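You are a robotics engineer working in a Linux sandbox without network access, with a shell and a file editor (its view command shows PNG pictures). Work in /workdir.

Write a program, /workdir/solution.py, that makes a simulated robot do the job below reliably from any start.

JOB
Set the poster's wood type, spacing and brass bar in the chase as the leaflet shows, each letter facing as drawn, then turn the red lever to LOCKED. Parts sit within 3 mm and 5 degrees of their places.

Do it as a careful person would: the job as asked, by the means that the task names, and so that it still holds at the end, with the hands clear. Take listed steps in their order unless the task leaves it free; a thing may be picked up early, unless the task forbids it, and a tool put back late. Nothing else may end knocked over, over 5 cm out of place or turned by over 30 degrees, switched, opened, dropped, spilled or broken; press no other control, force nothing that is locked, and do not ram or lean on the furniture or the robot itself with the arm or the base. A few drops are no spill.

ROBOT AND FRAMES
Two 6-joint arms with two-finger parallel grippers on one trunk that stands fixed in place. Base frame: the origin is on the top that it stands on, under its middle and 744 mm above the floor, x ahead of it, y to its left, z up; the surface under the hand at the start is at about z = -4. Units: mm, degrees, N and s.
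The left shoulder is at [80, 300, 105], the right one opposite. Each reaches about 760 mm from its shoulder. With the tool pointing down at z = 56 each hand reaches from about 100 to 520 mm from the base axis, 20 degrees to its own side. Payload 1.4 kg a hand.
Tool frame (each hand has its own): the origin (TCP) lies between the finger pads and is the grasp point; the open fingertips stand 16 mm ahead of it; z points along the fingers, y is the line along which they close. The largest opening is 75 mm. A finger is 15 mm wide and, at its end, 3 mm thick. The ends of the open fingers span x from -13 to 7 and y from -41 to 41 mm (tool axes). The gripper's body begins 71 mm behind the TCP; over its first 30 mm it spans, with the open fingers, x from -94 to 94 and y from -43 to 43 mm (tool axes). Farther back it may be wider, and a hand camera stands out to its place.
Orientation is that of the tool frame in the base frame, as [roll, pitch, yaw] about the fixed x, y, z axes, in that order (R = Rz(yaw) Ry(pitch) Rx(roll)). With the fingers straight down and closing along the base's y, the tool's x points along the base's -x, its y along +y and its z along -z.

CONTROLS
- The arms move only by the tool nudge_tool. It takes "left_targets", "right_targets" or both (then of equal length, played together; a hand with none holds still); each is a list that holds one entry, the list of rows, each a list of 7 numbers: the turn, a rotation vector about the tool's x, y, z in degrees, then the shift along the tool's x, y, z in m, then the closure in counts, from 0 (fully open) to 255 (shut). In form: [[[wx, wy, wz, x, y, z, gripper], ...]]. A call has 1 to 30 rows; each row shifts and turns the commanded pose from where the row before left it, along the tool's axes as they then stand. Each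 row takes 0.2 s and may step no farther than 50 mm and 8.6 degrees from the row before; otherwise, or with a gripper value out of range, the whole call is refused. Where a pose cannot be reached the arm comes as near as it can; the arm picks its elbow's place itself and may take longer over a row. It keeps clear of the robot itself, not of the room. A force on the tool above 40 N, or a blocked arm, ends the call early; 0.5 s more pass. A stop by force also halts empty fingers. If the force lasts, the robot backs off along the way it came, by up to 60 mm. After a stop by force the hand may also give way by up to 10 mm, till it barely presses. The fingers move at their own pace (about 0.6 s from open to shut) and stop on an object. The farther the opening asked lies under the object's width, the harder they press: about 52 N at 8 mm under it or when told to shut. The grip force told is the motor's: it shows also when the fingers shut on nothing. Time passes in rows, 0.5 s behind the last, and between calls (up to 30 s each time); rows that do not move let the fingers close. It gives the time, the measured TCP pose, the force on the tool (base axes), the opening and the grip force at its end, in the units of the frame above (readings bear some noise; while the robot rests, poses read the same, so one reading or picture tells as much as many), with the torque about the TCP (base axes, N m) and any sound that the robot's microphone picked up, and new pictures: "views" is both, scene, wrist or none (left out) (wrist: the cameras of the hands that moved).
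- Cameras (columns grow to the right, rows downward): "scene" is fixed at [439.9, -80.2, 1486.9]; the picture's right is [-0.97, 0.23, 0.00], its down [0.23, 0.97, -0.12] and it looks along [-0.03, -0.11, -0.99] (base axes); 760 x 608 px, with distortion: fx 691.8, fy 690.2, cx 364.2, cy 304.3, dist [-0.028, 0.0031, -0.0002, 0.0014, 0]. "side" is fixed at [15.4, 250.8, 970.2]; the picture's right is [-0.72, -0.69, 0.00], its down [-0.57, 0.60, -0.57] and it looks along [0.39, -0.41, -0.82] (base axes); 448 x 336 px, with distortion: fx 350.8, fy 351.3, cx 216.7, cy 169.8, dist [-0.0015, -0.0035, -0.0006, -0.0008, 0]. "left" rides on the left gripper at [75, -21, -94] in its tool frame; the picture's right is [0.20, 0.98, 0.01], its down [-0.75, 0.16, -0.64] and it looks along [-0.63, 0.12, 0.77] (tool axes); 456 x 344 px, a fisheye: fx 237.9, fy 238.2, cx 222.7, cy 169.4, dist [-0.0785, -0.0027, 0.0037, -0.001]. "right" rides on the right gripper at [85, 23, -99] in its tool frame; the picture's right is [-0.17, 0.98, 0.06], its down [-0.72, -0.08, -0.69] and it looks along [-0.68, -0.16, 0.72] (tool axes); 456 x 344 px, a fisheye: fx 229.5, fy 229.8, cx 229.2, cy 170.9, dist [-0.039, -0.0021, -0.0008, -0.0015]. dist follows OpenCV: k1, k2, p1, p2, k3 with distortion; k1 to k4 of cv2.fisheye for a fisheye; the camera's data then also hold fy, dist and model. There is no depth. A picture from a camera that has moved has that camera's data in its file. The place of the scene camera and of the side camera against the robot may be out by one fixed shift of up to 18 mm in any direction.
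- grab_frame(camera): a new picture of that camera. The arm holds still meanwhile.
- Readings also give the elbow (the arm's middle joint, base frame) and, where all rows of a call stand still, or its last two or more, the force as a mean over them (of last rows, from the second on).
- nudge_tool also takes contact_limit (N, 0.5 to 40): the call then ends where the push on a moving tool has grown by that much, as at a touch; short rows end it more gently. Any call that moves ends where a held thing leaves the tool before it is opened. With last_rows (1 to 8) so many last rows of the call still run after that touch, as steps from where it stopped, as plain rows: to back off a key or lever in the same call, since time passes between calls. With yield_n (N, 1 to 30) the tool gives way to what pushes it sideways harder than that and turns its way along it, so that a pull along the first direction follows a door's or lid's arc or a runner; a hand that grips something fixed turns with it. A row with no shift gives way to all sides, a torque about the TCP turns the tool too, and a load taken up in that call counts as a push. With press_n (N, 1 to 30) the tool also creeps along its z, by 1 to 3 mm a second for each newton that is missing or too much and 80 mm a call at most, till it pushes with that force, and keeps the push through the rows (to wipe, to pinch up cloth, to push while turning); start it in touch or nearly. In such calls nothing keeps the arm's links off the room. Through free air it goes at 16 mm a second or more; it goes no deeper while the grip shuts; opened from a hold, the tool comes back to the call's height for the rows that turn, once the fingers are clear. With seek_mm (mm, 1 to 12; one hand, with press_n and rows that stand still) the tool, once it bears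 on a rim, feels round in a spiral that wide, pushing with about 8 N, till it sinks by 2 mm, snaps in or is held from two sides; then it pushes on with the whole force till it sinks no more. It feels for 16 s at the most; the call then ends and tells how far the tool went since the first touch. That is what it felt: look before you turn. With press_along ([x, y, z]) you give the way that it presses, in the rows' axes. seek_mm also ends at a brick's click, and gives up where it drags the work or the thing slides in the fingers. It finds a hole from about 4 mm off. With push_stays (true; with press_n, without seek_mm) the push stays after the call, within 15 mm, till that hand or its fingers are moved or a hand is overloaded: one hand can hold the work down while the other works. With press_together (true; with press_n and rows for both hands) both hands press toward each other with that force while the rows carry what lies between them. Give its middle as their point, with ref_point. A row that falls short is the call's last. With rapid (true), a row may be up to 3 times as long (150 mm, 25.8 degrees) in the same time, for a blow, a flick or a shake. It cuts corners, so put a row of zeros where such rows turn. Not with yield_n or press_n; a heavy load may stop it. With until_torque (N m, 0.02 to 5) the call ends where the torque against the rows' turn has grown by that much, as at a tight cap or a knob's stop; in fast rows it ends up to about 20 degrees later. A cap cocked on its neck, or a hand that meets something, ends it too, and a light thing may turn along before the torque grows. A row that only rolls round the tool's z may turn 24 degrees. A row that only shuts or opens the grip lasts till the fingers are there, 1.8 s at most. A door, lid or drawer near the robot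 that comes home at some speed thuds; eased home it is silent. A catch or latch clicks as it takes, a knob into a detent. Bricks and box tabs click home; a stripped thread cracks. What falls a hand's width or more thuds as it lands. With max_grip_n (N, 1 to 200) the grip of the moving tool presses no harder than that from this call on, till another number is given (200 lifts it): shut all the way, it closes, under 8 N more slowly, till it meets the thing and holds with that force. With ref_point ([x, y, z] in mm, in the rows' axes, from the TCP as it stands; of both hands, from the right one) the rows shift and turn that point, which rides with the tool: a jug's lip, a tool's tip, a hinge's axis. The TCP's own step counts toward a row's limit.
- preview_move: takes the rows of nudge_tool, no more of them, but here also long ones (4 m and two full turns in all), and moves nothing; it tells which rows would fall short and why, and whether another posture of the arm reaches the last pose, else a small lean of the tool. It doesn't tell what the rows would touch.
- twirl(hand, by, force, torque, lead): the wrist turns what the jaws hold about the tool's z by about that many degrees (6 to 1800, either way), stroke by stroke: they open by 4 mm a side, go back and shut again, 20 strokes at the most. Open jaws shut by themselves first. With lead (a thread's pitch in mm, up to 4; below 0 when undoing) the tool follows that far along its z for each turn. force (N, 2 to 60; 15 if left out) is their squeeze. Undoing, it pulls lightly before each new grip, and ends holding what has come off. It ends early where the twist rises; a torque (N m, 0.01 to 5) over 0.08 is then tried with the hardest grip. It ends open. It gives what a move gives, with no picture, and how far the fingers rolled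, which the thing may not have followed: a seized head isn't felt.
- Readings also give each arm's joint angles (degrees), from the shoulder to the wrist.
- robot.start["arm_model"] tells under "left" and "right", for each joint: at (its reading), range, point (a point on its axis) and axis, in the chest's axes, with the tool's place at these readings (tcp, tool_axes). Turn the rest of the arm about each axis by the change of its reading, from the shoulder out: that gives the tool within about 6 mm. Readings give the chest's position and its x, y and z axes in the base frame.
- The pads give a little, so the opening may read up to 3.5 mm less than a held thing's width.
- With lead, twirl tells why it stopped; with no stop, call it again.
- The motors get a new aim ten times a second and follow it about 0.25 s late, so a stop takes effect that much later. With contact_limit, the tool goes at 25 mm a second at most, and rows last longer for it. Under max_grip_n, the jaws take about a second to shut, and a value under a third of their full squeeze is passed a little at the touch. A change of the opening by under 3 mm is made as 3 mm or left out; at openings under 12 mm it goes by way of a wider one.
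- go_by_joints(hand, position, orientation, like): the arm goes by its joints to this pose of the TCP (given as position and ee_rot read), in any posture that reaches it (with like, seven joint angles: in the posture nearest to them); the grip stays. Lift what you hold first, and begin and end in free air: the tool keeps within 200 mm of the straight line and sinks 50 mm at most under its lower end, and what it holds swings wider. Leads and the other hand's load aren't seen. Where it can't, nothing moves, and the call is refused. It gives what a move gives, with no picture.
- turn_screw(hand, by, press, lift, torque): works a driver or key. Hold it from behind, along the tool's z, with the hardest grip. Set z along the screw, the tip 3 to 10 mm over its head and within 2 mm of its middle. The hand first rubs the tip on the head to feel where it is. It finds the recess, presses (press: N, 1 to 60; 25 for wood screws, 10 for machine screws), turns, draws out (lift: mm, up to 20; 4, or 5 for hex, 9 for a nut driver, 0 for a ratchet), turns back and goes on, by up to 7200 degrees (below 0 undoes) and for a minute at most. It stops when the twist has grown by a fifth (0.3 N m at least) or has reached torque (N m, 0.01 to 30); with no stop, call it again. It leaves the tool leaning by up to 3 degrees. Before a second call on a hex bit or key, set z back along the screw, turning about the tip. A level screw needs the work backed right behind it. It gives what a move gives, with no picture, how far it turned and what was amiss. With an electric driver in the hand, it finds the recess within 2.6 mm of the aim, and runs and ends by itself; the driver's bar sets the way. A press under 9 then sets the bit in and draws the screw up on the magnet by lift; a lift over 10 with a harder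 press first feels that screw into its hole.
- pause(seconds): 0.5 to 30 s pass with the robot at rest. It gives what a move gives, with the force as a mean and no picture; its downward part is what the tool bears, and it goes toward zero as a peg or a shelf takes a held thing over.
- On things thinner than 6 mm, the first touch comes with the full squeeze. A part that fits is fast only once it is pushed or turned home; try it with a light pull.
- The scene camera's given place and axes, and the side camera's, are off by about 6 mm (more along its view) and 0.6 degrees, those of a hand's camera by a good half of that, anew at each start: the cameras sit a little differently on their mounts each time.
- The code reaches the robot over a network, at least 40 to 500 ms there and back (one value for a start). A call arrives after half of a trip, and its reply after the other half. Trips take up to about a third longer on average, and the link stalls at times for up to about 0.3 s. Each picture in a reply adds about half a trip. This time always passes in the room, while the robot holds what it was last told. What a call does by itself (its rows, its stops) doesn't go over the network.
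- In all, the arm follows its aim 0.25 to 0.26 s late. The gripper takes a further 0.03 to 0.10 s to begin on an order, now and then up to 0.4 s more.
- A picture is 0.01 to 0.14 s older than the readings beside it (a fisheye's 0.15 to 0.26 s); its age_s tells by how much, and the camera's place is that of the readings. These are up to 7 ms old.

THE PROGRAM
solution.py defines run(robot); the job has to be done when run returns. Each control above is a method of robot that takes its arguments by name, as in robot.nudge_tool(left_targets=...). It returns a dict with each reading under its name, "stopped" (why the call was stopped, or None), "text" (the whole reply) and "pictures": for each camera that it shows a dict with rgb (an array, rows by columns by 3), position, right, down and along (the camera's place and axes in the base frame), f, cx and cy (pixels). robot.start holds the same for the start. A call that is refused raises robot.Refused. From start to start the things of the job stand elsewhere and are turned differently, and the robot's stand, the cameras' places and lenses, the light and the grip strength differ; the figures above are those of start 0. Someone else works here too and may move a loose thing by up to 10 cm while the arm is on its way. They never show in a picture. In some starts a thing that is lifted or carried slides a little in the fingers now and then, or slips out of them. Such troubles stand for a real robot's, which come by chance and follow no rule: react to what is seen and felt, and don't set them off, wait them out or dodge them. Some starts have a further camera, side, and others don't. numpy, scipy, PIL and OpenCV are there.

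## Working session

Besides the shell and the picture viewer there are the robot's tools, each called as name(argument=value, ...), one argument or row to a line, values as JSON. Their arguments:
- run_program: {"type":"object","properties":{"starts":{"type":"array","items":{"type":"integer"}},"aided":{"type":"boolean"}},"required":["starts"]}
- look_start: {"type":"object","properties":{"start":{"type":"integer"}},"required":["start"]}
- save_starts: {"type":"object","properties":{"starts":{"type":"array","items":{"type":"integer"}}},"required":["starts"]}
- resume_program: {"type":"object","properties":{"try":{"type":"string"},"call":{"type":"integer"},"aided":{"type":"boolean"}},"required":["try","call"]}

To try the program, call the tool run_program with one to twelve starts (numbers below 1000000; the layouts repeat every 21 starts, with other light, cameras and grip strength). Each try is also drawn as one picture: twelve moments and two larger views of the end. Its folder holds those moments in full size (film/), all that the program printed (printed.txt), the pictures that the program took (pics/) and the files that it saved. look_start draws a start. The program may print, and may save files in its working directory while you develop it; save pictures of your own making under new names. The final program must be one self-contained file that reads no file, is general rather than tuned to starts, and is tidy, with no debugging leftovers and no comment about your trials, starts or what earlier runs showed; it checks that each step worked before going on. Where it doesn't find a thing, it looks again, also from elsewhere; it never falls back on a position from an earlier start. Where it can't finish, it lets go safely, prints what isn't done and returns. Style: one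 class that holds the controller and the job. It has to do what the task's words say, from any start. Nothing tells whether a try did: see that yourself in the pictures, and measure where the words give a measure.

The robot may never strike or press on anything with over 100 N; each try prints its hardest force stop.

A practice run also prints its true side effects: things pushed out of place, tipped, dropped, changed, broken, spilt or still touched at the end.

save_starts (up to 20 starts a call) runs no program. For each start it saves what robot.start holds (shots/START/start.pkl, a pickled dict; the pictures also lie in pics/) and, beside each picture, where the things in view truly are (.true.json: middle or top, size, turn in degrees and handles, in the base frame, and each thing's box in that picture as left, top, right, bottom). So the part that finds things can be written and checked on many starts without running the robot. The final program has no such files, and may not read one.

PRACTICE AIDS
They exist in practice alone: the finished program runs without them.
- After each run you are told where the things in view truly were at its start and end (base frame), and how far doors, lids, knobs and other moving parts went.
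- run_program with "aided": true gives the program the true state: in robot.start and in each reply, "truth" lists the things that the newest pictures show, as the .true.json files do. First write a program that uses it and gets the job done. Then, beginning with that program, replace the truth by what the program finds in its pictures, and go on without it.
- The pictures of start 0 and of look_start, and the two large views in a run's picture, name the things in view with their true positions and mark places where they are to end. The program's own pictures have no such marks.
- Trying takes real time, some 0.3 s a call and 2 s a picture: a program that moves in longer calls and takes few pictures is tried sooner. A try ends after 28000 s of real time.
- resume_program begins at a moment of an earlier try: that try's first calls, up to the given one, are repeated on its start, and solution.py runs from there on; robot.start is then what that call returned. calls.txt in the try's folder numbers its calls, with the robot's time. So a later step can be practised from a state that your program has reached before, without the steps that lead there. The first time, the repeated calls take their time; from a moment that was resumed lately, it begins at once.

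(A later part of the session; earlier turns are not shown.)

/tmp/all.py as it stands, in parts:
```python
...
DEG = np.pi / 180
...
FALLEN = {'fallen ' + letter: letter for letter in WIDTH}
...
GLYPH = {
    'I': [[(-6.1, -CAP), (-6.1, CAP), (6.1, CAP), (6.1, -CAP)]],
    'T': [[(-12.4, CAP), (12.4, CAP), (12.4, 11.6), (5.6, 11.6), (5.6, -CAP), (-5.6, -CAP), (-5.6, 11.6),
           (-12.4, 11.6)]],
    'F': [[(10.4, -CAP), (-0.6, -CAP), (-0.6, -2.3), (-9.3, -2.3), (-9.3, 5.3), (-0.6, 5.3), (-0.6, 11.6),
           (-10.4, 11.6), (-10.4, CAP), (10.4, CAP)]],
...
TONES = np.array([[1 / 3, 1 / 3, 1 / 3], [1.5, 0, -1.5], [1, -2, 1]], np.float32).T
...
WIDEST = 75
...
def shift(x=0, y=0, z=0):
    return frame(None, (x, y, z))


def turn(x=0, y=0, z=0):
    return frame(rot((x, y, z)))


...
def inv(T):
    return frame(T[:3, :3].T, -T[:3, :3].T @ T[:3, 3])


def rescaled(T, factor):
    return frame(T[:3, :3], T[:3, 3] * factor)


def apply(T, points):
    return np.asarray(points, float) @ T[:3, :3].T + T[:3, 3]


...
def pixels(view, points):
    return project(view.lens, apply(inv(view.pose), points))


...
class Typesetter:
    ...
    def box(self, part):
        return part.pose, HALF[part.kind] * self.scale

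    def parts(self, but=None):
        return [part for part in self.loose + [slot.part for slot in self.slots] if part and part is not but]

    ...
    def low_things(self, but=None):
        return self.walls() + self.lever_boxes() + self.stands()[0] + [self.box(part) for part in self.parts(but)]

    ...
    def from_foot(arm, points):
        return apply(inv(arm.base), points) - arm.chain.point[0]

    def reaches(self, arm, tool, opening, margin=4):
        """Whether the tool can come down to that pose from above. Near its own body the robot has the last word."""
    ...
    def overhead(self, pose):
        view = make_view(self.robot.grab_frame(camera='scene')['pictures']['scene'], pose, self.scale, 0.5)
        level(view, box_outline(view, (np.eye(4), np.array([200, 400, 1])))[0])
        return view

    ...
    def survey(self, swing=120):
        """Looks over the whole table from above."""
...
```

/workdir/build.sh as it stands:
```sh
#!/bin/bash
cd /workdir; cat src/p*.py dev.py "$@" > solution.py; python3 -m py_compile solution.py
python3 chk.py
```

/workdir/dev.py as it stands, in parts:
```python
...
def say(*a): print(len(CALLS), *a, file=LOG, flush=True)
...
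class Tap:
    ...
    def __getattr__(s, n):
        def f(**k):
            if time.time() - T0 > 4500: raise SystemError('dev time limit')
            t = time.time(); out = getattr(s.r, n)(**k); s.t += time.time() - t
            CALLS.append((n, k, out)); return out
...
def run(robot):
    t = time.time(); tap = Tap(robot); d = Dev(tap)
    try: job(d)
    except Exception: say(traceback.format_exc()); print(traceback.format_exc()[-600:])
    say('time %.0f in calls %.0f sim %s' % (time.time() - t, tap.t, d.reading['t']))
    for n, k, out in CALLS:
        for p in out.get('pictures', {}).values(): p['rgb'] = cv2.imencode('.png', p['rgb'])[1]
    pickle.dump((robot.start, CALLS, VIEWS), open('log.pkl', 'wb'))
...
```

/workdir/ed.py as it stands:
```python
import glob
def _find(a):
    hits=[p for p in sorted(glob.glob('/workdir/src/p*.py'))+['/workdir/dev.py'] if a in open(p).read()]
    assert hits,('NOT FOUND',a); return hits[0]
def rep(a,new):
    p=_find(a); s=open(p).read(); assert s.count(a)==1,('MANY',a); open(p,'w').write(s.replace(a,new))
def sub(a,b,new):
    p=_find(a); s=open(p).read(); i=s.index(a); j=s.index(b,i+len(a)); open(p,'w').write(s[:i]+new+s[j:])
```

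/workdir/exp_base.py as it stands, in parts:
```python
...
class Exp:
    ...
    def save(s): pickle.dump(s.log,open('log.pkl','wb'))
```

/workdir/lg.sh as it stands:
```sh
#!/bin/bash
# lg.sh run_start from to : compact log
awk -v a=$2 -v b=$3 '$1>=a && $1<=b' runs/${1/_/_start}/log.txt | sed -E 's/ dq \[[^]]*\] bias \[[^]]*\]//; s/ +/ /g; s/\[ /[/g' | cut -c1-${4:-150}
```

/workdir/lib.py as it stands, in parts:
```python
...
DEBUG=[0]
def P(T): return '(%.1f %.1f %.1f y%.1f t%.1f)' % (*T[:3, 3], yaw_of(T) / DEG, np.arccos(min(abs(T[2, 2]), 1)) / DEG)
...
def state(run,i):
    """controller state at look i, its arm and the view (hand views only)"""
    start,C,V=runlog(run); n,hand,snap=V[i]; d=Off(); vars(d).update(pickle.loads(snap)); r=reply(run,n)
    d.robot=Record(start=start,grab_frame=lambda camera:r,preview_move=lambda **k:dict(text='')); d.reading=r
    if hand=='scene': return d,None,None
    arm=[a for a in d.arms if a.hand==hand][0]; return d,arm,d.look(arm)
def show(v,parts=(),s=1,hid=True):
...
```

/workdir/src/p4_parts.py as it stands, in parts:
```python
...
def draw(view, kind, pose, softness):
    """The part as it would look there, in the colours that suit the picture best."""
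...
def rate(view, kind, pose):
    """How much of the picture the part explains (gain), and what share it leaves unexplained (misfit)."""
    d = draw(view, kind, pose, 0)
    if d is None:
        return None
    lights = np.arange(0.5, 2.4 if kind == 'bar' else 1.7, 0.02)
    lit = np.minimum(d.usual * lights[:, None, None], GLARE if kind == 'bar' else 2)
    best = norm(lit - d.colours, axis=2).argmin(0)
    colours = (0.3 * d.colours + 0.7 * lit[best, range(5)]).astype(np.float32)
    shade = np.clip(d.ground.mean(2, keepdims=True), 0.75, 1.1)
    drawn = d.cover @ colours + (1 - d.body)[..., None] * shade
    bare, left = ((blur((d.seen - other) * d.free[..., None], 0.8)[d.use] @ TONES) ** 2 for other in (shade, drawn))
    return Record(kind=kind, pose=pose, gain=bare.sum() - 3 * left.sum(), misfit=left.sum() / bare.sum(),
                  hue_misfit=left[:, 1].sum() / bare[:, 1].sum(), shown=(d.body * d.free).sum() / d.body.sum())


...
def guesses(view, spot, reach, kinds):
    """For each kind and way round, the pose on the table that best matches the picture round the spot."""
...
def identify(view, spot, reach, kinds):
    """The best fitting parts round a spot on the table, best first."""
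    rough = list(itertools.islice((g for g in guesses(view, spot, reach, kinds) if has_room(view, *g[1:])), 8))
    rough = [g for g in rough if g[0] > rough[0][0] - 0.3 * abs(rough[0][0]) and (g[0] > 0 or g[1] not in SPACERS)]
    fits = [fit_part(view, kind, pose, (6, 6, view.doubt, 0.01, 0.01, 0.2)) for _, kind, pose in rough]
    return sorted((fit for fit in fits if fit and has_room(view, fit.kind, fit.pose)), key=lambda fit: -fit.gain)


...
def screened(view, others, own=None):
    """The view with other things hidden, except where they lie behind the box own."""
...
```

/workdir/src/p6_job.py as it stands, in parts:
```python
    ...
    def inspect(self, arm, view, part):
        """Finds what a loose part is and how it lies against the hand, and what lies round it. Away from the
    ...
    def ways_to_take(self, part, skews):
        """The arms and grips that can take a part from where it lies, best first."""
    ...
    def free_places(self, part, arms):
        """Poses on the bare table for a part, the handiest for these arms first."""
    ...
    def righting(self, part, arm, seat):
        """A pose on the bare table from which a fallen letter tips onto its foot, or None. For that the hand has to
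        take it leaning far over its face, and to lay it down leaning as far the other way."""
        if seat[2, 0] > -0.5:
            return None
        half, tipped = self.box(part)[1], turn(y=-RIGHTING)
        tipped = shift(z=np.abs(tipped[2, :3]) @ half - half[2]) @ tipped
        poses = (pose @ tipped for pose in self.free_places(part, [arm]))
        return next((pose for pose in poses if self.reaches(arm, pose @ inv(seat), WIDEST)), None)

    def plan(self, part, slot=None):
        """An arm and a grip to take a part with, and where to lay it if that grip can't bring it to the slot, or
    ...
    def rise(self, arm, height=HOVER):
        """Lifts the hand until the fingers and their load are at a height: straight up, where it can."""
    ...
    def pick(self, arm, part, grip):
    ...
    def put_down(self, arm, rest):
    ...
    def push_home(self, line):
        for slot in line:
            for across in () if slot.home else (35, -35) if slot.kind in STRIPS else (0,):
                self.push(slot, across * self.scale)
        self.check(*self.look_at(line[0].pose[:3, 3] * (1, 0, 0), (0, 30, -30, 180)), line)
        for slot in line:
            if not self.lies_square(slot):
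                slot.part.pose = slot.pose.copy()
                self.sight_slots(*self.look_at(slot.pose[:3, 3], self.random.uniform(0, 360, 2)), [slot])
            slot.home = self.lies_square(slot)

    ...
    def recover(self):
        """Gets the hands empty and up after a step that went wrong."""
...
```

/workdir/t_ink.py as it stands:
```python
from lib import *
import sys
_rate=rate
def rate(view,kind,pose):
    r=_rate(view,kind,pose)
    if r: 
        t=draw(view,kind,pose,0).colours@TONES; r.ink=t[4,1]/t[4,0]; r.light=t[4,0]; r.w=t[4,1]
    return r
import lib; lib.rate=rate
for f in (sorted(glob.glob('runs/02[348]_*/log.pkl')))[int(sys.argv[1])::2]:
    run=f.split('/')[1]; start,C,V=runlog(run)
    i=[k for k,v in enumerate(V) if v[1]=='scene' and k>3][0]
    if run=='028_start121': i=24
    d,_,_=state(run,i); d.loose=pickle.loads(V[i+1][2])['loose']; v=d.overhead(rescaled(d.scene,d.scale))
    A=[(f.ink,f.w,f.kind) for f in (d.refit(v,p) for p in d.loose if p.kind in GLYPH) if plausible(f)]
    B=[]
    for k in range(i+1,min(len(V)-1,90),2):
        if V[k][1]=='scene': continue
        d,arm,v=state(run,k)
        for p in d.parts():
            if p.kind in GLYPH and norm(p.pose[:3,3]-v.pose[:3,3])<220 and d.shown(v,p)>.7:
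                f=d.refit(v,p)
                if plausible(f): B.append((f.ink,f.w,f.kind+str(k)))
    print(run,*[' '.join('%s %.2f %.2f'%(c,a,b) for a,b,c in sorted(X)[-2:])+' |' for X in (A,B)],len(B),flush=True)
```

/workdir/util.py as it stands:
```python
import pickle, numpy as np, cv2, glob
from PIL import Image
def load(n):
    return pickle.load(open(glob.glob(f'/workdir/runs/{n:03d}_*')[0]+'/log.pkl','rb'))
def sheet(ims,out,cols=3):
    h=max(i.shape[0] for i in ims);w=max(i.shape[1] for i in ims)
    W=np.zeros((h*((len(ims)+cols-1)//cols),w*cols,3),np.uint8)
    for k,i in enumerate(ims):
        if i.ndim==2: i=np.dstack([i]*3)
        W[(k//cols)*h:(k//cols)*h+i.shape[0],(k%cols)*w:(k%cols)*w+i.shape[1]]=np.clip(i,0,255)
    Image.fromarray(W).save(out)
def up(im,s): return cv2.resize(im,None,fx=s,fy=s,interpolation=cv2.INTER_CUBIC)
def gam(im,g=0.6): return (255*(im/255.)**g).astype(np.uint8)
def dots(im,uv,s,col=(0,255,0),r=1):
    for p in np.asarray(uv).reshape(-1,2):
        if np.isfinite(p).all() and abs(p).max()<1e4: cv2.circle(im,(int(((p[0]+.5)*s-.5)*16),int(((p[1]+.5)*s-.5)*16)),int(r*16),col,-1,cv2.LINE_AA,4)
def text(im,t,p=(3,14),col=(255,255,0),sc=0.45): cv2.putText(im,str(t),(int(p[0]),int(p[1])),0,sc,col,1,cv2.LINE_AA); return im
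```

```bash
cd /workdir && export OMP_NUM_THREADS=1; python3 - <<'E'
from ed import *
rep("                slot.part.pose = slot.pose.copy()\n","")
rep("""    return Record(kind=kind, pose=pose, gain=bare.sum() - 3 * left.sum(), misfit=left.sum() / bare.sum(),
                  hue_misfit=left[:, 1].sum() / bare[:, 1].sum(), shown""","""    uninked = kind in GLYPH and (d.colours[4] @ TONES)[1] > 0.3
    return Record(kind=kind, pose=pose, gain=bare.sum() - 3 * left.sum(), misfit=left.sum() / bare.sum(),
                  hue_misfit=left[:, 1].sum() / bare[:, 1].sum() + uninked, shown""")
E
cat > t_f.py <<'E'
from lib import *
from PIL import Image
import time
d,_,_=state('028_start121',24); t=time.time(); d.survey(); print(time.time()-t,len(DEBUG),[p.kind+P(p.pose) for p in d.loose if 'fal' in p.kind])
for seed,peak,fits,kinds in DEBUG[1:]: 
    if 'fal' in kinds[0]: print(seed,'%.1f'%peak,kinds,[(f.kind,P(f.pose),'%.1f %.2f %.2f %.2f'%(f.gain,f.misfit,f.hue_misfit,f.shown)) for f in fits[:3]])
p=[p for p in d.loose if 'fal' in p.kind][0]; loose=d.loose
d,arm,v=state('028_start121',29); d.loose=loose
for f in identify(v,p.pose[:3,3]*(1,1,0)-(0,0,5.5),20,(p.kind,)): print(P(f.pose),'%.1f %.2f %.2f %.2f'%(f.gain,f.misfit,f.hue_misfit,f.shown))
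d.inspect(arm,v,p); print(P(p.pose))
E
python3 t_f.py; grep -B12 -m1 TOPPLED runs/028_start52/log.txt | cut -c1-110
```

```text
39.11398386955261 35 ['fallen T(-37.5 392.0 9.3 y52.7 t0.0)']
(634, 401) 5.4 ['fallen T'] [('fallen T', '(-37.5 392.0 9.4 y52.7 t1.1)', '134.5 0.03 0.01 1.00'), ('fallen T', '(-38.8 390.3 9.4 y-126.9 t0.8)', '127.4 0.04 0.01 1.00')]
(-42.9 396.3 10.5 y52.7 t0.5) 875.1 0.04 0.02 1.00
(-37.5 392.0 9.3 y52.6 t0.0)
60   look 16 left
60    refit I [-1.18  0.05  0.25] [ 1.62 -0.06  0.79] mis 0.02 hue 0.06 shown 1.00 ok
60   take_in 18 gone new
60  INSPECT I (99.0 -260.2 6.2 y115.9 t0.0) fix [-0.4   1.24 -0.2 ]
61       mv l 3  (98.7 -259.6 39.6 y-154.2 t0.2) [0.11 0.79 0.4 ] dq [-0.06  0.03 -0.15  0.26  0.05 -0.08] bia
62       mv l 3  (98.9 -260.2 20.1 y-154.2 t0.1) [ 0.49  0.36 -1.03] dq [-0.11  0.01  0.2  -0.23 -0.11 -0.13] 
63       mv l 3 T (98.8 -260.1 20.0 y-154.2 t0.1) [-0.02  0.2  -0.1 ] dq [-0.02 -0.04  0.1  -0.06 -0.   -0.02]
64       mv l 6  (97.3 -259.5 66.3 y-154.3 t0.1) [-0.22  2.04 -1.24] dq [-0.15 -0.64  1.42 -0.78 -0.   -0.05] 
66       mv l 20  (-43.4 -164.3 81.0 y-30.6 t61.2) [ 0.69  0.47 -1.68] dq [ 0.12  0.08 -0.24 -0.12  0.77  0.06
67       mv l 6  (-43.9 -163.3 39.5 y-29.2 t61.9) [-0.15  1.23 -1.2 ] dq [-0.13  0.44 -0.26  0.61  0.21 -0.37]
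68       mv l 3 T (-45.4 -166.2 49.6 y-29.6 t63.8) [-1.53 -2.98 10.14] dq [ 0.01 -1.03  0.17  0.85 -2.02 -0.21
69       mv l 6  (-44.6 -165.0 86.8 y-29.8 t63.9) [0.87 1.23 2.03] dq [-0.24  0.18 -0.63  1.17  0.01 -0.79] bi
69 TOPPLED I (-50.0 -175.0 6.2 y-120.0 t0.0)
```

```bash
cd /workdir && cat > j_top.py <<'E'
def job(d):
    work = d.work
    def rigged():
        for n, kind in enumerate(['I', 'T', 'I', 'P', 'N']):
            try:
                ways = [(p, *w) for p in d.loose if p.kind == kind and d.from_foot(d.arms[0], p.pose[:3, 3])[0] > 170 for w in itertools.islice((w for w in d.ways_to_take(p, (0,)) if w[1].side % 2 == 0 and abs(w[1].tilt) > 25), 1)]
                if not ways: continue
                part, arm, grip = ways[0]
                d.pick(arm, part, grip); d.rise(arm)
                half = d.box(part)[1]; tipped = turn(y=np.sign(grip.seat[2, 0]) * 61 * DEG)
                tipped = shift(z=np.abs(tipped[2, :3]) @ half - half[2]) @ tipped
                inside = [shift(10, 0, half[2]) @ turn(z=a) for a in d.random.uniform(0, 6.28, 12)] if n == 1 else []
                place = next((pose @ tipped for pose in itertools.chain(inside, d.free_places(part, [arm])) if d.reaches(arm, pose @ tipped @ inv(grip.seat), WIDEST)), None)
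                if place is None: d.recover(); continue
                d.put_down(arm, place); say('TOPPLED', kind, P(place))
            except RuntimeError as e:
                say('RIG', e); d.recover()
        d.survey()
        d.lines = d.lines[:1]; d.turn_lever = lambda: setattr(d, 'locked', True)
        work()
    d.work = rigged
    d.run()
E
sed -i 's/> 4500: raise/> 1800: raise/' dev.py; ./build.sh j_top.py;  sed -i 's/> 1800: raise/> 4000: raise/' dev.py
```

```text
find_parts undefined {'DEBUG'}
turn_lever undefined {'say'}
work undefined {'say'}
```

run_program(
  starts=[121,52,215,202],
)

```text
start 121: the program ran to its end; ended at 866 s after 436 calls; force stops 0; side effects: none; picture: runs/029_start121/film.png
truly, at the start (base frame, mm): poster letter p middle [388.0, -132.0, 7.0], turned 174.0 degrees; poster letter r middle [250.0, 49.0, 7.0], turned -14.0 degrees; poster letter i middle [100.0, 546.0, 7.0], turned 158.0 degrees; poster letter n middle [444.0, 474.0, 7.0], turned -148.0 degrees; poster letter t middle [128.0, 228.0, 7.0], turned -116.0 degrees; narrow spacing block middle [356.0, 410.0, 2.0], turned 53.0 degrees; reglet strip middle [168.0, 431.0, 2.0], turned -36.0 degrees; poster letter f middle [338.0, 610.0, 7.0], turned 154.0 degrees; poster letter a middle [126.0, 36.0, 7.0], turned -73.0 degrees; poster letter i middle [237.0, 514.0, 7.0], turned -176.0 degrees; poster letter r middle [171.0, -176.0, 7.0], turned -118.0 degrees; wide spacing block middle [323.0, 58.0, 2.0], turned 127.0 degrees; reglet strip middle [345.0, -190.0, 2.0], turned 107.0 degrees; poster letter m middle [105.0, 153.0, 7.0], turned 165.0 degrees; poster letter a middle [354.0, -70.0, 7.0], turned -156.0 degrees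; poster letter y middle [307.0, 536.0, 7.0], turned 42.0 degrees
truly, at the end (base frame, mm): poster letter p middle [414.0, 170.0, 12.0], turned -89.0 degrees; poster letter r middle [413.0, 200.0, 12.0], turned -89.0 degrees; poster letter i middle [100.0, 546.0, 7.0], turned 158.0 degrees; poster letter n middle [412.0, 250.0, 12.0], turned 91.0 degrees; poster letter t middle [412.0, 283.0, 12.0], turned -89.0 degrees; narrow spacing block middle [411.0, 307.0, 8.0], turned -89.0 degrees; reglet strip middle [168.0, 431.0, 2.0], turned -36.0 degrees; poster letter f middle [338.0, 610.0, 7.0], turned 154.0 degrees; poster letter a middle [126.0, 36.0, 7.0], turned -73.0 degrees; poster letter i middle [413.0, 224.0, 12.0], turned 91.0 degrees; poster letter r middle [171.0, -176.0, 7.0], turned -118.0 degrees; wide spacing block middle [323.0, 58.0, 2.0], turned 127.0 degrees; reglet strip middle [346.0, -191.0, 2.0], turned 107.0 degrees; poster letter m middle [105.0, 153.0, 7.0], turned 165.0 degrees; poster letter a middle [354.0, -70.0, 7.0], turned -156.0 degrees; poster letter y middle [304.0, 534.0, 7.0], turned 42.0 degrees

start 52: the program ran to its end; ended at 805 s after 459 calls; force stops 0; side effects: none; picture: runs/029_start52/film.png
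truly, at the start (base frame, mm): poster letter p middle [325.0, -252.0, 5.0], turned -179.0 degrees; poster letter r middle [392.0, 475.0, 5.0], turned -51.0 degrees; poster letter i middle [391.0, -55.0, 5.0], turned 111.0 degrees; poster letter n middle [143.0, 276.0, 5.0], turned -123.0 degrees; poster letter t middle [270.0, 500.0, 5.0], turned -144.0 degrees; narrow spacing block middle [320.0, -40.0, 1.0], turned -180.0 degrees; reglet strip middle [197.0, -91.0, 1.0], turned 114.0 degrees; poster letter f middle [461.0, 586.0, 5.0], turned -49.0 degrees; poster letter a middle [373.0, -121.0, 5.0], turned -163.0 degrees; poster letter i middle [494.0, 324.0, 5.0], turned -3.0 degrees; poster letter r middle [296.0, 378.0, 5.0], turned -140.0 degrees; wide spacing block middle [432.0, 62.0, 1.0], turned 141.0 degrees; reglet strip middle [85.0, 100.0, 1.0], turned 1.0 degrees; poster letter m middle [138.0, -130.0, 5.0], turned 138.0 degrees; poster letter a middle [366.0, 397.0, 5.0], turned 106.0 degrees; poster letter y middle [79.0, -76.0, 5.0], turned -27.0 degrees
truly, at the end (base frame, mm): poster letter p middle [405.0, 143.0, 10.0], turned -95.0 degrees; poster letter r middle [392.0, 475.0, 5.0], turned -51.0 degrees; poster letter i middle [409.0, 195.0, 10.0], turned 85.0 degrees; poster letter n middle [411.0, 220.0, 10.0], turned 85.0 degrees; poster letter t middle [414.0, 251.0, 10.0], turned -95.0 degrees; narrow spacing block middle [416.0, 274.0, 6.0], turned 85.0 degrees; reglet strip middle [197.0, -91.0, 1.0], turned 114.0 degrees; poster letter f middle [461.0, 586.0, 5.0], turned -49.0 degrees; poster letter a middle [373.0, -121.0, 5.0], turned -163.0 degrees; poster letter i middle [494.0, 324.0, 5.0], turned -3.0 degrees; poster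 letter r middle [407.0, 172.0, 10.0], turned -95.0 degrees; wide spacing block middle [432.0, 62.0, 1.0], turned 141.0 degrees; reglet strip middle [85.0, 100.0, 1.0], turned 1.0 degrees; poster letter m middle [138.0, -130.0, 5.0], turned 138.0 degrees; poster letter a middle [366.0, 397.0, 5.0], turned 106.0 degrees; poster letter y middle [79.0, -76.0, 5.0], turned -27.0 degrees

start 215: the program ran to its end; ended at 864 s after 550 calls; force stops 0; side effects: none; picture: runs/029_start215/film.png
truly, at the start (base frame, mm): poster letter p middle [96.0, -7.0, 11.0], turned 169.0 degrees; poster letter r middle [491.0, -328.0, 11.0], turned 8.0 degrees; poster letter i middle [396.0, -188.0, 11.0], turned -10.0 degrees; poster letter n middle [326.0, -281.0, 11.0], turned 63.0 degrees; poster letter t middle [267.0, -251.0, 11.0], turned 164.0 degrees; narrow spacing block middle [333.0, -196.0, 7.0], turned -168.0 degrees; reglet strip middle [267.0, -496.0, 7.0], turned -61.0 degrees; poster letter f middle [370.0, 145.0, 11.0], turned 136.0 degrees; poster letter a middle [397.0, -325.0, 11.0], turned -65.0 degrees; poster letter i middle [184.0, 66.0, 11.0], turned 150.0 degrees; poster letter r middle [220.0, 246.0, 11.0], turned 46.0 degrees; wide spacing block middle [210.0, 168.0, 7.0], turned 178.0 degrees; reglet strip middle [340.0, -479.0, 7.0], turned 96.0 degrees; poster letter m middle [314.0, -339.0, 11.0], turned 47.0 degrees; poster letter a middle [191.0, 332.0, 11.0], turned -161.0 degrees; poster letter y middle [37.0, 132.0, 11.0], turned -148.0 degrees
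truly, at the end (base frame, mm): poster letter p middle [414.0, -99.0, 16.0], turned -83.0 degrees; poster letter r middle [492.0, -328.0, 11.0], turned 8.0 degrees; poster letter i middle [419.0, -144.0, 7.0], turned 103.0 degrees; poster letter n middle [405.0, -27.0, 16.0], turned 97.0 degrees; poster letter t middle [402.0, 3.0, 16.0], turned -83.0 degrees; narrow spacing block middle [399.0, 27.0, 12.0], turned -83.0 degrees; reglet strip middle [267.0, -496.0, 7.0], turned -61.0 degrees; poster letter f middle [370.0, 145.0, 11.0], turned 136.0 degrees; poster letter a middle [397.0, -325.0, 11.0], turned -65.0 degrees; poster letter i middle [408.0, -50.0, 16.0], turned -83.0 degrees; poster letter r middle [411.0, -72.0, 16.0], turned -83.0 degrees; wide spacing block middle [210.0, 168.0, 7.0], turned 178.0 degrees; reglet strip middle [340.0, -479.0, 7.0], turned 96.0 degrees; poster letter m middle [314.0, -339.0, 11.0], turned 47.0 degrees; poster letter a middle [191.0, 332.0, 11.0], turned -161.0 degrees; poster letter y middle [37.0, 132.0, 11.0], turned -148.0 degrees

start 202: the program ran to its end; ended at 1071 s after 827 calls; force stops 0; side effects: none; picture: runs/029_start202/film.png
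truly, at the start (base frame, mm): poster letter p middle [75.0, 158.0, 6.0], turned -150.0 degrees; poster letter r middle [115.0, 75.0, 6.0], turned 57.0 degrees; poster letter i middle [220.0, -140.0, 6.0], turned 14.0 degrees; poster letter n middle [347.0, -358.0, 6.0], turned -66.0 degrees; poster letter t middle [369.0, 167.0, 6.0], turned 104.0 degrees; narrow spacing block middle [60.0, -151.0, 2.0], turned 116.0 degrees; reglet strip middle [418.0, 258.0, 2.0], turned -87.0 degrees; poster letter f middle [324.0, 306.0, 6.0], turned 175.0 degrees; poster letter a middle [477.0, 162.0, 6.0], turned 88.0 degrees; poster letter i middle [376.0, 234.0, 6.0], turned -156.0 degrees; poster letter r middle [414.0, -270.0, 6.0], turned 171.0 degrees; wide spacing block middle [193.0, 181.0, 2.0], turned -16.0 degrees; reglet strip middle [371.0, -152.0, 2.0], turned -98.0 degrees; poster letter m middle [302.0, -111.0, 6.0], turned -136.0 degrees; poster letter a middle [149.0, -38.0, 6.0], turned 12.0 degrees; poster letter y middle [376.0, 419.0, 6.0], turned -50.0 degrees
truly, at the end (base frame, mm): poster letter p middle [419.0, -27.0, 11.0], turned -88.0 degrees; poster letter r middle [418.0, 1.0, 11.0], turned -88.0 degrees; poster letter i middle [220.0, -140.0, 6.0], turned 14.0 degrees; poster letter n middle [416.0, 47.0, 11.0], turned 92.0 degrees; poster letter t middle [415.0, 78.0, 11.0], turned -88.0 degrees; narrow spacing block middle [414.0, 101.0, 7.0], turned -88.0 degrees; reglet strip middle [418.0, 258.0, 2.0], turned -87.0 degrees; poster letter f middle [324.0, 306.0, 6.0], turned 175.0 degrees; poster letter a middle [477.0, 162.0, 6.0], turned 88.0 degrees; poster letter i middle [417.0, 24.0, 11.0], turned 92.0 degrees; poster letter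 r middle [414.0, -270.0, 6.0], turned 171.0 degrees; wide spacing block middle [193.0, 181.0, 2.0], turned -16.0 degrees; reglet strip middle [371.0, -152.0, 2.0], turned -98.0 degrees; poster letter m middle [302.0, -111.0, 6.0], turned -136.0 degrees; poster letter a middle [149.0, -38.0, 6.0], turned 12.0 degrees; poster letter y middle [376.0, 419.0, 6.0], turned -50.0 degrees
```

```bash
cd /workdir; for s in 121 52 215 202; do echo == $s; grep -E "TOPPLED|RIG|TROUBLE|fallen|^[0-9]+ time" runs/029_start$s/log.txt | grep -vE "take_in|LOAD|DOWN" | cut -c1-170 | head -40; done
```

```text
== 121
71 TOPPLED I (-50.0 225.0 7.0 y120.0 t61.0)
86 TOPPLED I (-50.0 225.0 7.0 y120.0 t61.0)
103 TOPPLED P (100.0 -375.0 12.6 y90.0 t61.0)
120 TOPPLED N (100.0 250.0 15.3 y120.0 t61.0)
249 PLAN fallen N (96.1 252.6 11.6 y119.5 t0.0) ('left', 2, 0, 36, '6.8', array([-1.13,  0.  ,  7.75]), False) 0.6s t 489.5
252    refit fallen N [ 2.07 -1.02 -1.28] [0.34 0.25 0.15] mis 0.01 hue 0.02 shown 1.00 ok
252  INSPECT fallen N (96.1 252.6 11.6 y119.6 t0.0) fix [ 0.13 -2.31  1.28]
286 PLAN fallen I (-38.7 204.4 2.1 y118.5 t0.0) ('left', 0, 0, -33, '6.0', array([-2.11,  0.  , 14.02]), False) 0.6s t 559.3
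290    refit fallen I [ 2.31 -0.06 -1.1 ] [ 0.18 -0.12 -0.16] mis 0.03 hue 0.02 shown 1.00 ok
290  INSPECT fallen I (-38.7 204.4 2.1 y118.7 t0.0) fix [ 1.35 -2.69 -0.09]
347 PLAN fallen P (100.6 -376.6 8.4 y-89.8 t0.0) ('right', 0, 0, -33, '6.0', array([1.36, 0.  , 8.68]), False) 0.7s t 676.7
350    refit fallen P [2.8  1.53 1.26] [ 0.03 -0.57 -1.13] mis 0.02 hue 0.01 shown 1.00 ok
350  INSPECT fallen P (100.6 -376.6 8.4 y-90.9 t0.0) fix [-1.54  2.8  -1.26]
436 time 812 in calls 539 sim 866.2
== 52
72 TOPPLED I (-50.0 -175.0 6.7 y-0.0 t61.0)
88 TOPPLED T (10.0 0.0 18.3 y105.1 t61.0)
91 RIG the I does not lie as it seemed to
110 TOPPLED P (25.0 -400.0 12.0 y90.0 t61.0)
115 RIG the N does not lie as it seemed to
121 PLAN fallen P (12.0 -9.0 13.6 y-74.9 t0.0) ('left', 0, 0, -33, '6.0', array([1.16, 0.  , 8.98]), False) 0.9s t 292.0
125    refit fallen P [ 0.13 -0.2   1.05] [-0.04  0.09  1.53] mis 0.05 hue 0.02 shown 1.00 ok
125  INSPECT fallen P (11.8 -9.1 13.6 y-73.6 t0.0) fix [ 0.4  -0.93 -1.69]
319 PLAN fallen I (-46.4 -172.5 2.0 y179.8 t0.0) ('left', 0, 0, -33, '6.0', array([-2.15,  0.  , 14.08]), False) 0.9s t 569.7
322    refit fallen I [-0.15  0.21  1.79] [ 0.   -0.24  0.06] mis 0.01 hue 0.01 shown 1.00 ok
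322  INSPECT fallen I (-46.3 -172.7 2.0 y179.9 t0.0) fix [-0.4   3.27 -2.05]
373 PLAN fallen P (25.9 -396.3 8.1 y-89.5 t0.0) ('right', 0, 0, -33, '6.0', array([1.16, 0.  , 8.98]), False) 0.9s t 663.5
378    refit fallen P [ 3.82  0.72 -0.64] [-0.3   0.15  1.46] mis 0.07 hue 0.04 shown 1.00 ok
378  INSPECT fallen P (25.9 -396.3 8.1 y-90.7 t0.0) fix [-1.19  4.43 -2.4 ]
459 time 789 in calls 514 sim 804.6
== 215
68 RIG stopped in row 6 (right hand): the held thing left the tool; the commanded pose is now the measured one
90 TOPPLED T (10.0 0.0 17.6 y105.1 t61.0)
105 TOPPLED N (100.0 -200.0 14.1 y90.0 t61.0)
111 PLAN fallen N (10.6 -7.9 16.0 y106.4 t0.0) ('left', 2, 0, 36, '6.8', array([-0.61,  0.  ,  8.48]), False) 1.3s t 303.7
115    refit fallen N [-2.01 -0.34  3.44] [-0.53 -0.08  1.4 ] mis 0.65 hue 0.43 shown 0.87 BAD
115  INSPECT fallen N (13.0 -12.5 16.0 y-71.9 t0.0) fix [-1.36  0.27  5.57]
115 TROUBLE the fallen N does not lie as it seemed to
116 PLAN fallen N (13.0 -12.5 16.0 y-71.9 t0.0) ('right', 0, 0, -33, '6.0', array([2.58, 0.  , 6.8 ]), False) 1.1s t 347.9
122    refit fallen N [-2.2  -1.66 -8.01] [-0.12  0.03 -1.21] mis 0.05 hue 0.03 shown 1.00 ok
122  INSPECT fallen N (10.8 -10.9 16.0 y-73.0 t0.0) fix [-0.29 -0.62  8.25]
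180 PLAN fallen N (98.9 -191.0 10.6 y-88.8 t0.0) ('right', 0, 0, -33, '6.0', array([2.58, 0.  , 6.8 ]), False) 0.7s t 457.1
184    refit fallen N [-0.28  0.51  4.13] [ 0.15 -0.42  0.1 ] mis 0.15 hue 0.11 shown 1.00 ok
184  INSPECT fallen N (98.9 -191.0 10.6 y-89.2 t0.0) fix [ 0.09  1.07 -1.62]
190 TROUBLE something is in the right hand's way
193 PLAN fallen N (98.9 -191.0 10.6 y-89.2 t0.0) ('right', 2, 0, 36, '6.8', array([-0.61,  0.  ,  8.48]), False) 0.8s t 480.0
196    refit fallen N [ 0.98 -0.05  0.46] [-0.18  0.24  0.88] mis 0.18 hue 0.23 shown 0.99 ok
196  INSPECT fallen N (98.9 -191.0 10.6 y92.3 t0.0) fix [ 0.2  -1.14 -0.2 ]
196 TROUBLE the fallen N does not lie as it seemed to
197 PLAN fallen N (98.9 -191.0 10.6 y92.3 t0.0) ('right', 0, 0, -33, '8.0', array([2.58, 0.  , 6.8 ]), False) 0.8s t 489.3
200    refit fallen N [-1.21  0.03  3.65] [-0.06 -0.15 -1.53] mis 0.03 hue 0.02 shown 1.00 ok
200  INSPECT fallen N (98.9 -191.0 10.6 y90.7 t0.0) fix [-0.02  1.21 -3.65]
550 time 800 in calls 531 sim 864.2
== 202
73 TOPPLED I (-25.0 175.0 6.6 y30.0 t61.0)
88 TOPPLED T (10.0 0.0 18.0 y-15.0 t61.0)
91 RIG the I is not where it was
111 TOPPLED N (-25.0 -300.0 14.4 y-0.0 t61.0)
116 PLAN fallen N (-2.5 4.1 16.3 y163.5 t0.0) ('right', 0, 0, -33, '6.0', array([2.69, 0.  , 6.63]), False) 2.6s t 290.1
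121    refit fallen N [-1.91 -0.18 -4.63] [-0.24 -0.01  0.84] mis 0.04 hue 0.02 shown 1.00 ok
121  INSPECT fallen N (-0.6 3.7 16.3 y164.3 t0.0) fix [-0.25  0.17  4.69]
142    refit fallen N [-1.92  0.23  2.56] [-0.02 -2.24  0.87] mis 0.02 hue 0.02 shown 1.00 ok
256    refit fallen N [-0.83  1.76 -0.05] [-0.1   0.37  0.06] mis 0.01 hue 0.01 shown 1.00 ok
275 PLAN fallen N (-27.3 -300.1 10.9 y-179.7 t0.0) ('right', 2, 0, 36, '6.8', array([-0.73,  0.  ,  8.31]), False) 0.9s t 518.3
278    refit fallen N [ 1.56  0.67 -0.39] [0.29 0.08 0.22] mis 0.01 hue 0.02 shown 1.00 ok
278  INSPECT fallen N (-27.3 -300.1 10.9 y-179.5 t0.0) fix [1.52 0.69 0.42]
313 PLAN fallen I (-24.6 172.6 1.9 y30.0 t0.0) ('left', 0, 0, -33, '6.0', array([-2.17,  0.  , 14.1 ]), False) 0.9s t 586.8
319    refit fallen I [-0.17  0.27  4.37] [ 0.   -0.12  0.59] mis 0.03 hue 0.02 shown 1.00 ok
319  INSPECT fallen I (-24.9 172.7 1.9 y30.6 t0.0) fix [ 1.92 -1.88 -4.21]
640 TROUBLE the left arm fell short
827 time 911 in calls 662 sim 1070.8
```

```bash
cd /workdir && export OMP_NUM_THREADS=1; grep -E "take_in" runs/029_start215/log.txt | grep -o -E "^[0-9]+|gone|new|fallen [A-Z9]\([^)]*\)" | tr '\n' ' ' | sed 's/[0-9]* gone new \([0-9]\)/\1/g; s/[0-9]* gone new \([0-9]\)/\1/g' | cut -c1-900; echo; ./lg.sh 029_215 183 191 150; grep -E "^(7[0-9]|1[01][0-9]) +look" runs/029_start215/log.txt | tr '\n' ';'; ./lg.sh 029_202 638 641 330
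```

```text
5779111 gone new fallen N(98.9 -191.0 10.6 y-88.8 t0.0) fallen N(10.6 -7.9 16.0 y106.4 t0.0) 11111122223477 gone new 

183 mv r 40 (98.0 -196.7 55.4 y-88.6 t32.8) [-1.06 0.16 -1.56] e85 w 57.0 [-0.4, -0.3, 0.7] 
184 mv r 2 T (98.0 -196.7 55.4 y-88.6 t32.8) [0. 0. 0.] e85 w 57.0 [0.7, -0.7, -0.3] 
184 look 33 right
184 refit fallen N [-0.28 0.51 4.13] [0.15 -0.42 0.1 ] mis 0.15 hue 0.11 shown 1.00 ok
184 take_in 17 gone new
184 INSPECT fallen N (98.9 -191.0 10.6 y-89.2 t0.0) fix [0.09 1.07 -1.62]
185 mv r 3 (98.2 -196.3 33.7 y-88.7 t32.8) [-0.82 0.47 0.78] e88 w 57.0 [-0.9, 0.5, 1.2] 
186 mv r 3 (99.9 -196.7 23.5 y-89.1 t33.3) [0.92 0.13 8.55] e89 w 56.6 [-0.8, -1.0, 6.4] 
187 mv r 2 (99.7 -196.4 23.2 y-89.0 t33.3) [0.65 1.26 8.24] e89 w 56.6 [-0.6, -0.9, 6.7] 
188 mv r 2 (99.9 -196.2 23.0 y-89.1 t33.3) [0.85 0.85 8.04] e89 w 56.6 [0.7, -1.1, 8.2] 
189 mv r 2 (100.5 -196.2 23.1 y-89.1 t33.3) [1.5 0.86 8.14] e89 w 56.6 [-0.3, -1.4, 8.0] 
190 mv r 2 (100.6 -196.2 22.9 y-89.1 t33.3) [1.59 0.39 7.94] e89 w 56.6 [-0.9, -1.0, 9.1] 
190 TROUBLE something is in the right hand's way
191 mv r 1 T (100.1 -196.2 23.7 y-89.1 t33.4) [-0.49 -0.54 0.8 ] e89 w 57.0 [-1.1, 0.3, 4.4] 
74   look 17 scene;77   look 18 right;100   look 21 right;111   look 22 scene;115   look 23 left;638 mv l 1 (-247.8 129.4 40.8 y-151.3 t10.6) [-0.25 -3.02 0.7 ] e143 w 57.8 [-0.5, -2.1, 3.7] 
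639 mv l 1 (-247.5 129.3 40.3 y-151.1 t10.5) [-1.19 -3.08 0.22] e143 w 57.8 [0.0, -3.0, 2.1] 
640 mv l 3 (-247.9 124.2 30.5 y-151.0 t11.2) [-1.46 -8.19 8.46] e145 w 57.8 [-0.1, -3.0, 4.9] left hand out of reach, approached as far as the arm can: row 3 (row 3: the arm would meet the robot's body; short by 5.0 mm and 0.0 degrees)
640 TROUBLE the left arm fell short
641 mv l 1 T (-247.9 124.2 30.3 y-151.1 t11.2) [0.09 -0. -0.2 ] e145 w 57.8 [-0.3, -2.5, 3.3] 
```

```bash
cd /workdir && export OMP_NUM_THREADS=1; cat > t_q.py <<'E'
from lib import *
from PIL import Image
d,arm,v=state('029_start215',33); p=[p for p in d.loose if p.kind in FALLEN][0]
own=screened(v,d.low_things(p),d.box(p)); spot=apply(p.pose,(0,0,-d.box(p)[1][2]))
print([(round(g[0],1),P(g[2])) for g in guesses(own,spot,20,(p.kind,))[:4]])
for f in identify(own,spot,20,(p.kind,)): print(P(f.pose),'%.1f %.2f %.2f %.2f'%(f.gain,f.misfit,f.hue_misfit,f.shown))
a=show(v,d.parts(),2,False)[:600,100:800]
d,_,_=state('029_start215',17); d.survey()
for seed,peak,fits,kinds in DEBUG[1:]: 
    if 'fal' in kinds[0]: print(seed,'%.1f'%peak,kinds,[(f.kind,P(f.pose),'%.1f %.2f %.2f %.2f'%(f.gain,f.misfit,f.hue_misfit,f.shown)) for f in fits[:3]])
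print([p.kind+P(p.pose) for p in d.loose if 'I' in p.kind])
v=d.overhead(rescaled(d.scene,d.scale)); c=pixels(v,np.array([60,-70,0])).astype(int)*5
Image.fromarray(np.hstack([a,show(v,d.loose,5)[c[1]-300:c[1]+300,c[0]-350:c[0]+350]])).save('v/a.png')
E
python3 t_q.py; ./lg.sh 029_215 64 69 170
```

```text
[(113.9, '(98.9 -191.0 10.6 y90.0 t0.0)'), (104.9, '(98.9 -192.8 10.6 y-90.0 t0.0)')]
(98.8 -192.0 12.3 y-89.2 t5.2) 744.3 0.02 0.01 1.00
(99.4 -190.1 14.9 y90.7 t0.9) 726.0 0.03 0.01 1.00
['I(-115.4 129.7 6.0 y144.3 t0.0)']
64 mv r 1 (61.2 -144.7 22.2 y-16.6 t28.1) [0.56 0.61 -0.36] e120 w 57.0 [-0.6, -0.4, -1.7] 
65 mv r 3 T (61.5 -146.7 22.6 y-16.7 t28.2) [0.27 -1.94 0.43] e120 w 39.9 [-0.8, -0.5, -1.5] 
66 mv r 6 (62.3 -147.9 69.5 y-16.6 t28.5) [0.8 -1.17 -0.61] e113 w 39.9 [-0.6, -0.3, -1.1] 
68 mv r 22 (78.9 -146.2 77.3 y-45.5 t24.8) [-14.53 40.1 18.02] e111 w 0.0 [0.1, -0.6, 0.5] stopped in row 6 (right hand): the held thing left the tool; the commanded pose
68 RIG stopped in row 6 (right hand): the held thing left the tool; the commanded pose is now the measured one
69 mv r 1 T (79.0 -146.0 77.6 y-45.5 t24.9) [0.06 0.5 0.29] e111 w 0.0 [0.2, 0.3, 0.7] 
```

View /workdir/v/a.png

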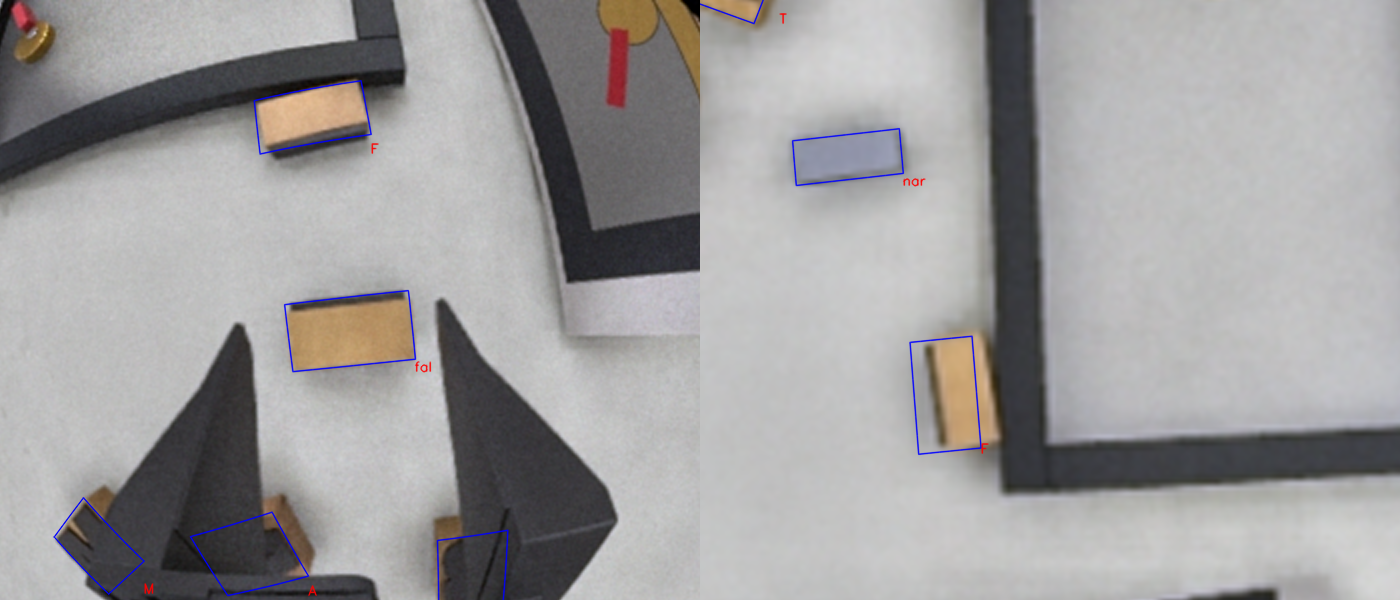

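```bash
cd /workdir && export OMP_NUM_THREADS=1; sed -i 's/r.ink=t\[4,1\]\/t\[4,0\]/r.ink=t[4,1]+t[4,0]/; s/runs\/02\[348\]_/runs\/02[2349]_/' t_ink.py; sed -i "s/if run=='028_start121': i=24/if run=='029_start215': i=17/" t_ink.py; (timeout 560 python3 t_ink.py 0 > /tmp/a0 &  timeout 560 python3 t_ink.py 1 > /tmp/a1; wait); sort /tmp/a0 /tmp/a1
```

```text
022_start11 R 0.51 0.01 P 0.56 0.01 | I60 0.67 0.02 R66 0.69 0.04 | 93
022_start12 Y 0.45 0.06 R 0.48 0.07 | A68 0.74 0.03 P38 0.94 0.04 | 77
022_start13 F 0.56 0.06 I 0.58 0.05 | P44 1.00 0.02 F86 1.01 0.01 | 94
022_start14 I 0.53 0.04 9 0.54 0.06 | R74 0.64 0.10 R88 0.66 0.07 | 89
022_start15 F 0.51 0.03 A 0.52 0.01 | I58 0.60 0.03 P44 0.89 0.01 | 63
022_start16 M 0.49 0.05 T 0.54 0.07 | I40 0.64 0.03 T46 0.84 0.02 | 72
022_start17 M 0.55 0.10 9 0.57 0.10 | A76 0.73 0.02 I56 0.73 0.06 | 101
022_start18 A 0.54 0.01 R 0.54 0.02 | T54 0.64 0.06 968 0.66 0.05 | 126
022_start19 9 0.49 0.09 N 0.52 0.06 | A86 0.74 0.08 A68 0.77 0.06 | 112
022_start20 R 0.46 0.06 Y 0.47 0.06 | F74 0.95 0.06 P46 1.01 0.01 | 79
023_start100 T 0.49 0.11 N 0.52 0.05 | T30 0.53 0.05 N30 0.53 0.06 | 11
023_start105 Y 0.49 0.01 R 0.52 0.02 | F66 1.01 0.03 P54 1.02 0.02 | 92
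023_start106 P 0.53 0.02 I 0.59 0.03 | A56 0.93 0.01 A88 1.01 0.01 | 101
023_start107 M 0.58 0.08 R 0.61 0.09 | F60 0.76 0.04 P52 0.96 0.02 | 115
023_start108 P 0.58 0.04 I 0.63 0.07 | I42 0.62 0.09 R26 0.65 -0.02 | 41
023_start109 R 0.44 0.04 9 0.46 0.04 | A84 0.63 0.03 R32 0.67 0.07 | 112
023_start110 F 0.45 0.02 N 0.49 0.07 | A66 0.95 0.00 F66 0.98 0.02 | 82
023_start111 Y 0.44 0.02 R 0.48 0.04 | Y78 0.63 0.09 I50 0.64 0.05 | 94
023_start112 F 0.52 0.07 N 0.54 0.05 | F72 0.65 0.05 F54 0.68 0.04 | 124
023_start16 T 0.55 0.07 I 0.55 0.07 | A60 0.77 0.03 T60 1.01 -0.00 | 81
024_start113 F 0.51 0.07 9 0.54 0.08 | R44 0.62 0.03 P44 0.66 0.07 | 53
024_start114 A 0.51 0.01 A 0.52 0.01 | Y76 0.65 0.09 A78 0.67 0.03 | 122
024_start115 9 0.59 0.03 F 0.62 0.06 | 988 0.70 0.05 F72 0.71 0.09 | 80
024_start116 R 0.52 0.07 F 0.52 0.07 | T76 0.61 0.11 R60 0.62 0.05 | 74
024_start117 P 0.49 0.05 R 0.50 0.09 | F68 0.66 0.04 A68 0.69 0.02 | 85
024_start118 I 0.54 0.05 T 0.55 0.06 | P60 0.91 0.03 P44 0.95 0.03 | 73
024_start119 T 0.48 0.01 R 0.48 0.00 | F76 0.96 -0.01 P76 1.03 0.03 | 64
024_start120 A 0.62 0.08 F 0.62 0.08 | N46 0.64 0.05 R78 0.95 0.01 | 66
024_start121 T 0.44 0.08 N 0.48 0.01 | I42 0.61 0.06 N30 0.62 0.04 | 46
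024_start122 Y 0.57 0.07 M 0.59 0.08 | A78 0.65 0.02 R58 0.69 0.03 | 109
024_start124 I 0.58 0.05 P 0.59 0.06 | I68 0.68 0.03 F52 0.88 0.02 | 120
024_start125 Y 0.57 0.08 R 0.58 0.06 | F62 1.00 0.02 P62 1.03 0.03 | 68
029_start121 T 0.43 0.09 N 0.48 0.01 | I44 0.54 0.06 I18 0.97 -0.01 | 23
029_start202 I 0.46 0.04 T 0.49 0.05 | N50 0.59 0.04 I50 0.62 0.09 | 28
029_start215 R 0.40 0.08 F 0.46 0.04 | F50 0.97 0.02 F42 0.98 0.02 | 27
029_start52 R 0.55 0.04 F 0.56 0.05 | I56 0.55 0.02 R56 0.60 0.01 | 28
```

```bash
cd /workdir && export OMP_NUM_THREADS=1; python3 - <<'E'
from ed import *
rep("(d.colours[4] @ TONES)[1] > 0.3","(d.colours[4] @ TONES)[:2].sum() > 0.85")
rep('''        take it leaning far over its face, and to lay it down leaning as far the other way."""
        if seat[2, 0] > -0.5:''','''        take it leaning far over its face, which the camera must see, and to lay it down leaning the other way."""
        if seat[2, 0] > -0.5 or apply(inv(seat), arm.mount[:3, 3])[0] < 50:''')
E
cat > t_q.py <<'E'
from lib import *
import lib
for i in (17,22):
  d,_,_=state('029_start215',i); d.survey(); v=d.overhead(rescaled(d.scene,d.scale))
  for seed,peak,fits,kinds in DEBUG[1:]: 
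    if fits and norm(fits[0].pose[:2,3]-(100,-110))<30: print(seed,'%.1f'%peak,[(f.kind,P(f.pose),'%.1f %.2f %.2f %.2f'%(f.gain,f.misfit,f.hue_misfit,f.shown), f.kind in GLYPH and draw(v,f.kind,f.pose,0).colours[4]@TONES) for f in fits[:2]])
  del DEBUG[1:]
  for p in d.loose:
    if p.kind in FALLEN:
        r=d.plan(p); print(p.kind,P(p.pose),r and (r[0].hand,r[1].side,r[1].tilt,r[1].cost,r[2] is not None and P(r[2])))
E
python3 t_q.py
```

```text
(294, 429) 1.0 [('F', '(91.7 -110.9 6.0 y-87.2 t0.3)', '40.8 0.17 1.17 1.00', array([ 0.75,  0.23, -0.  ]))]
(303, 436) 5.5 [('fallen I', '(90.1 -105.9 1.9 y-82.6 t0.0)', '75.3 0.02 0.01 0.89', False), ('fallen I', '(90.4 -107.4 1.9 y95.3 t0.0)', '46.4 0.15 0.10 0.95', False)]
fallen I (90.1 -105.9 1.9 y-82.6 t0.0) ('right', 2, 36, np.float64(6.8305197459636995), False)
(294, 429) 1.0 [('F', '(91.6 -110.6 6.0 y-87.2 t0.3)', '42.5 0.18 1.17 1.00', array([ 0.77,  0.25, -0.01]))]
(303, 436) 5.6 [('fallen N', '(90.0 -104.0 10.6 y-82.6 t0.0)', '80.9 0.02 0.01 0.83', False), ('fallen I', '(90.3 -106.0 1.9 y-83.0 t0.0)', '80.6 0.02 0.01 0.89', False)]
fallen N (98.9 -191.0 10.6 y-88.8 t0.0) ('right', 2, 36, np.float64(6.8305197459636995), False)
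fallen N (90.0 -104.0 10.6 y-82.6 t0.0) ('right', 2, 36, np.float64(7.626517319387849), False)
fallen N (10.6 -7.9 16.0 y106.4 t0.0) ('left', 2, 36, np.float64(6.8305197459636995), False)
```

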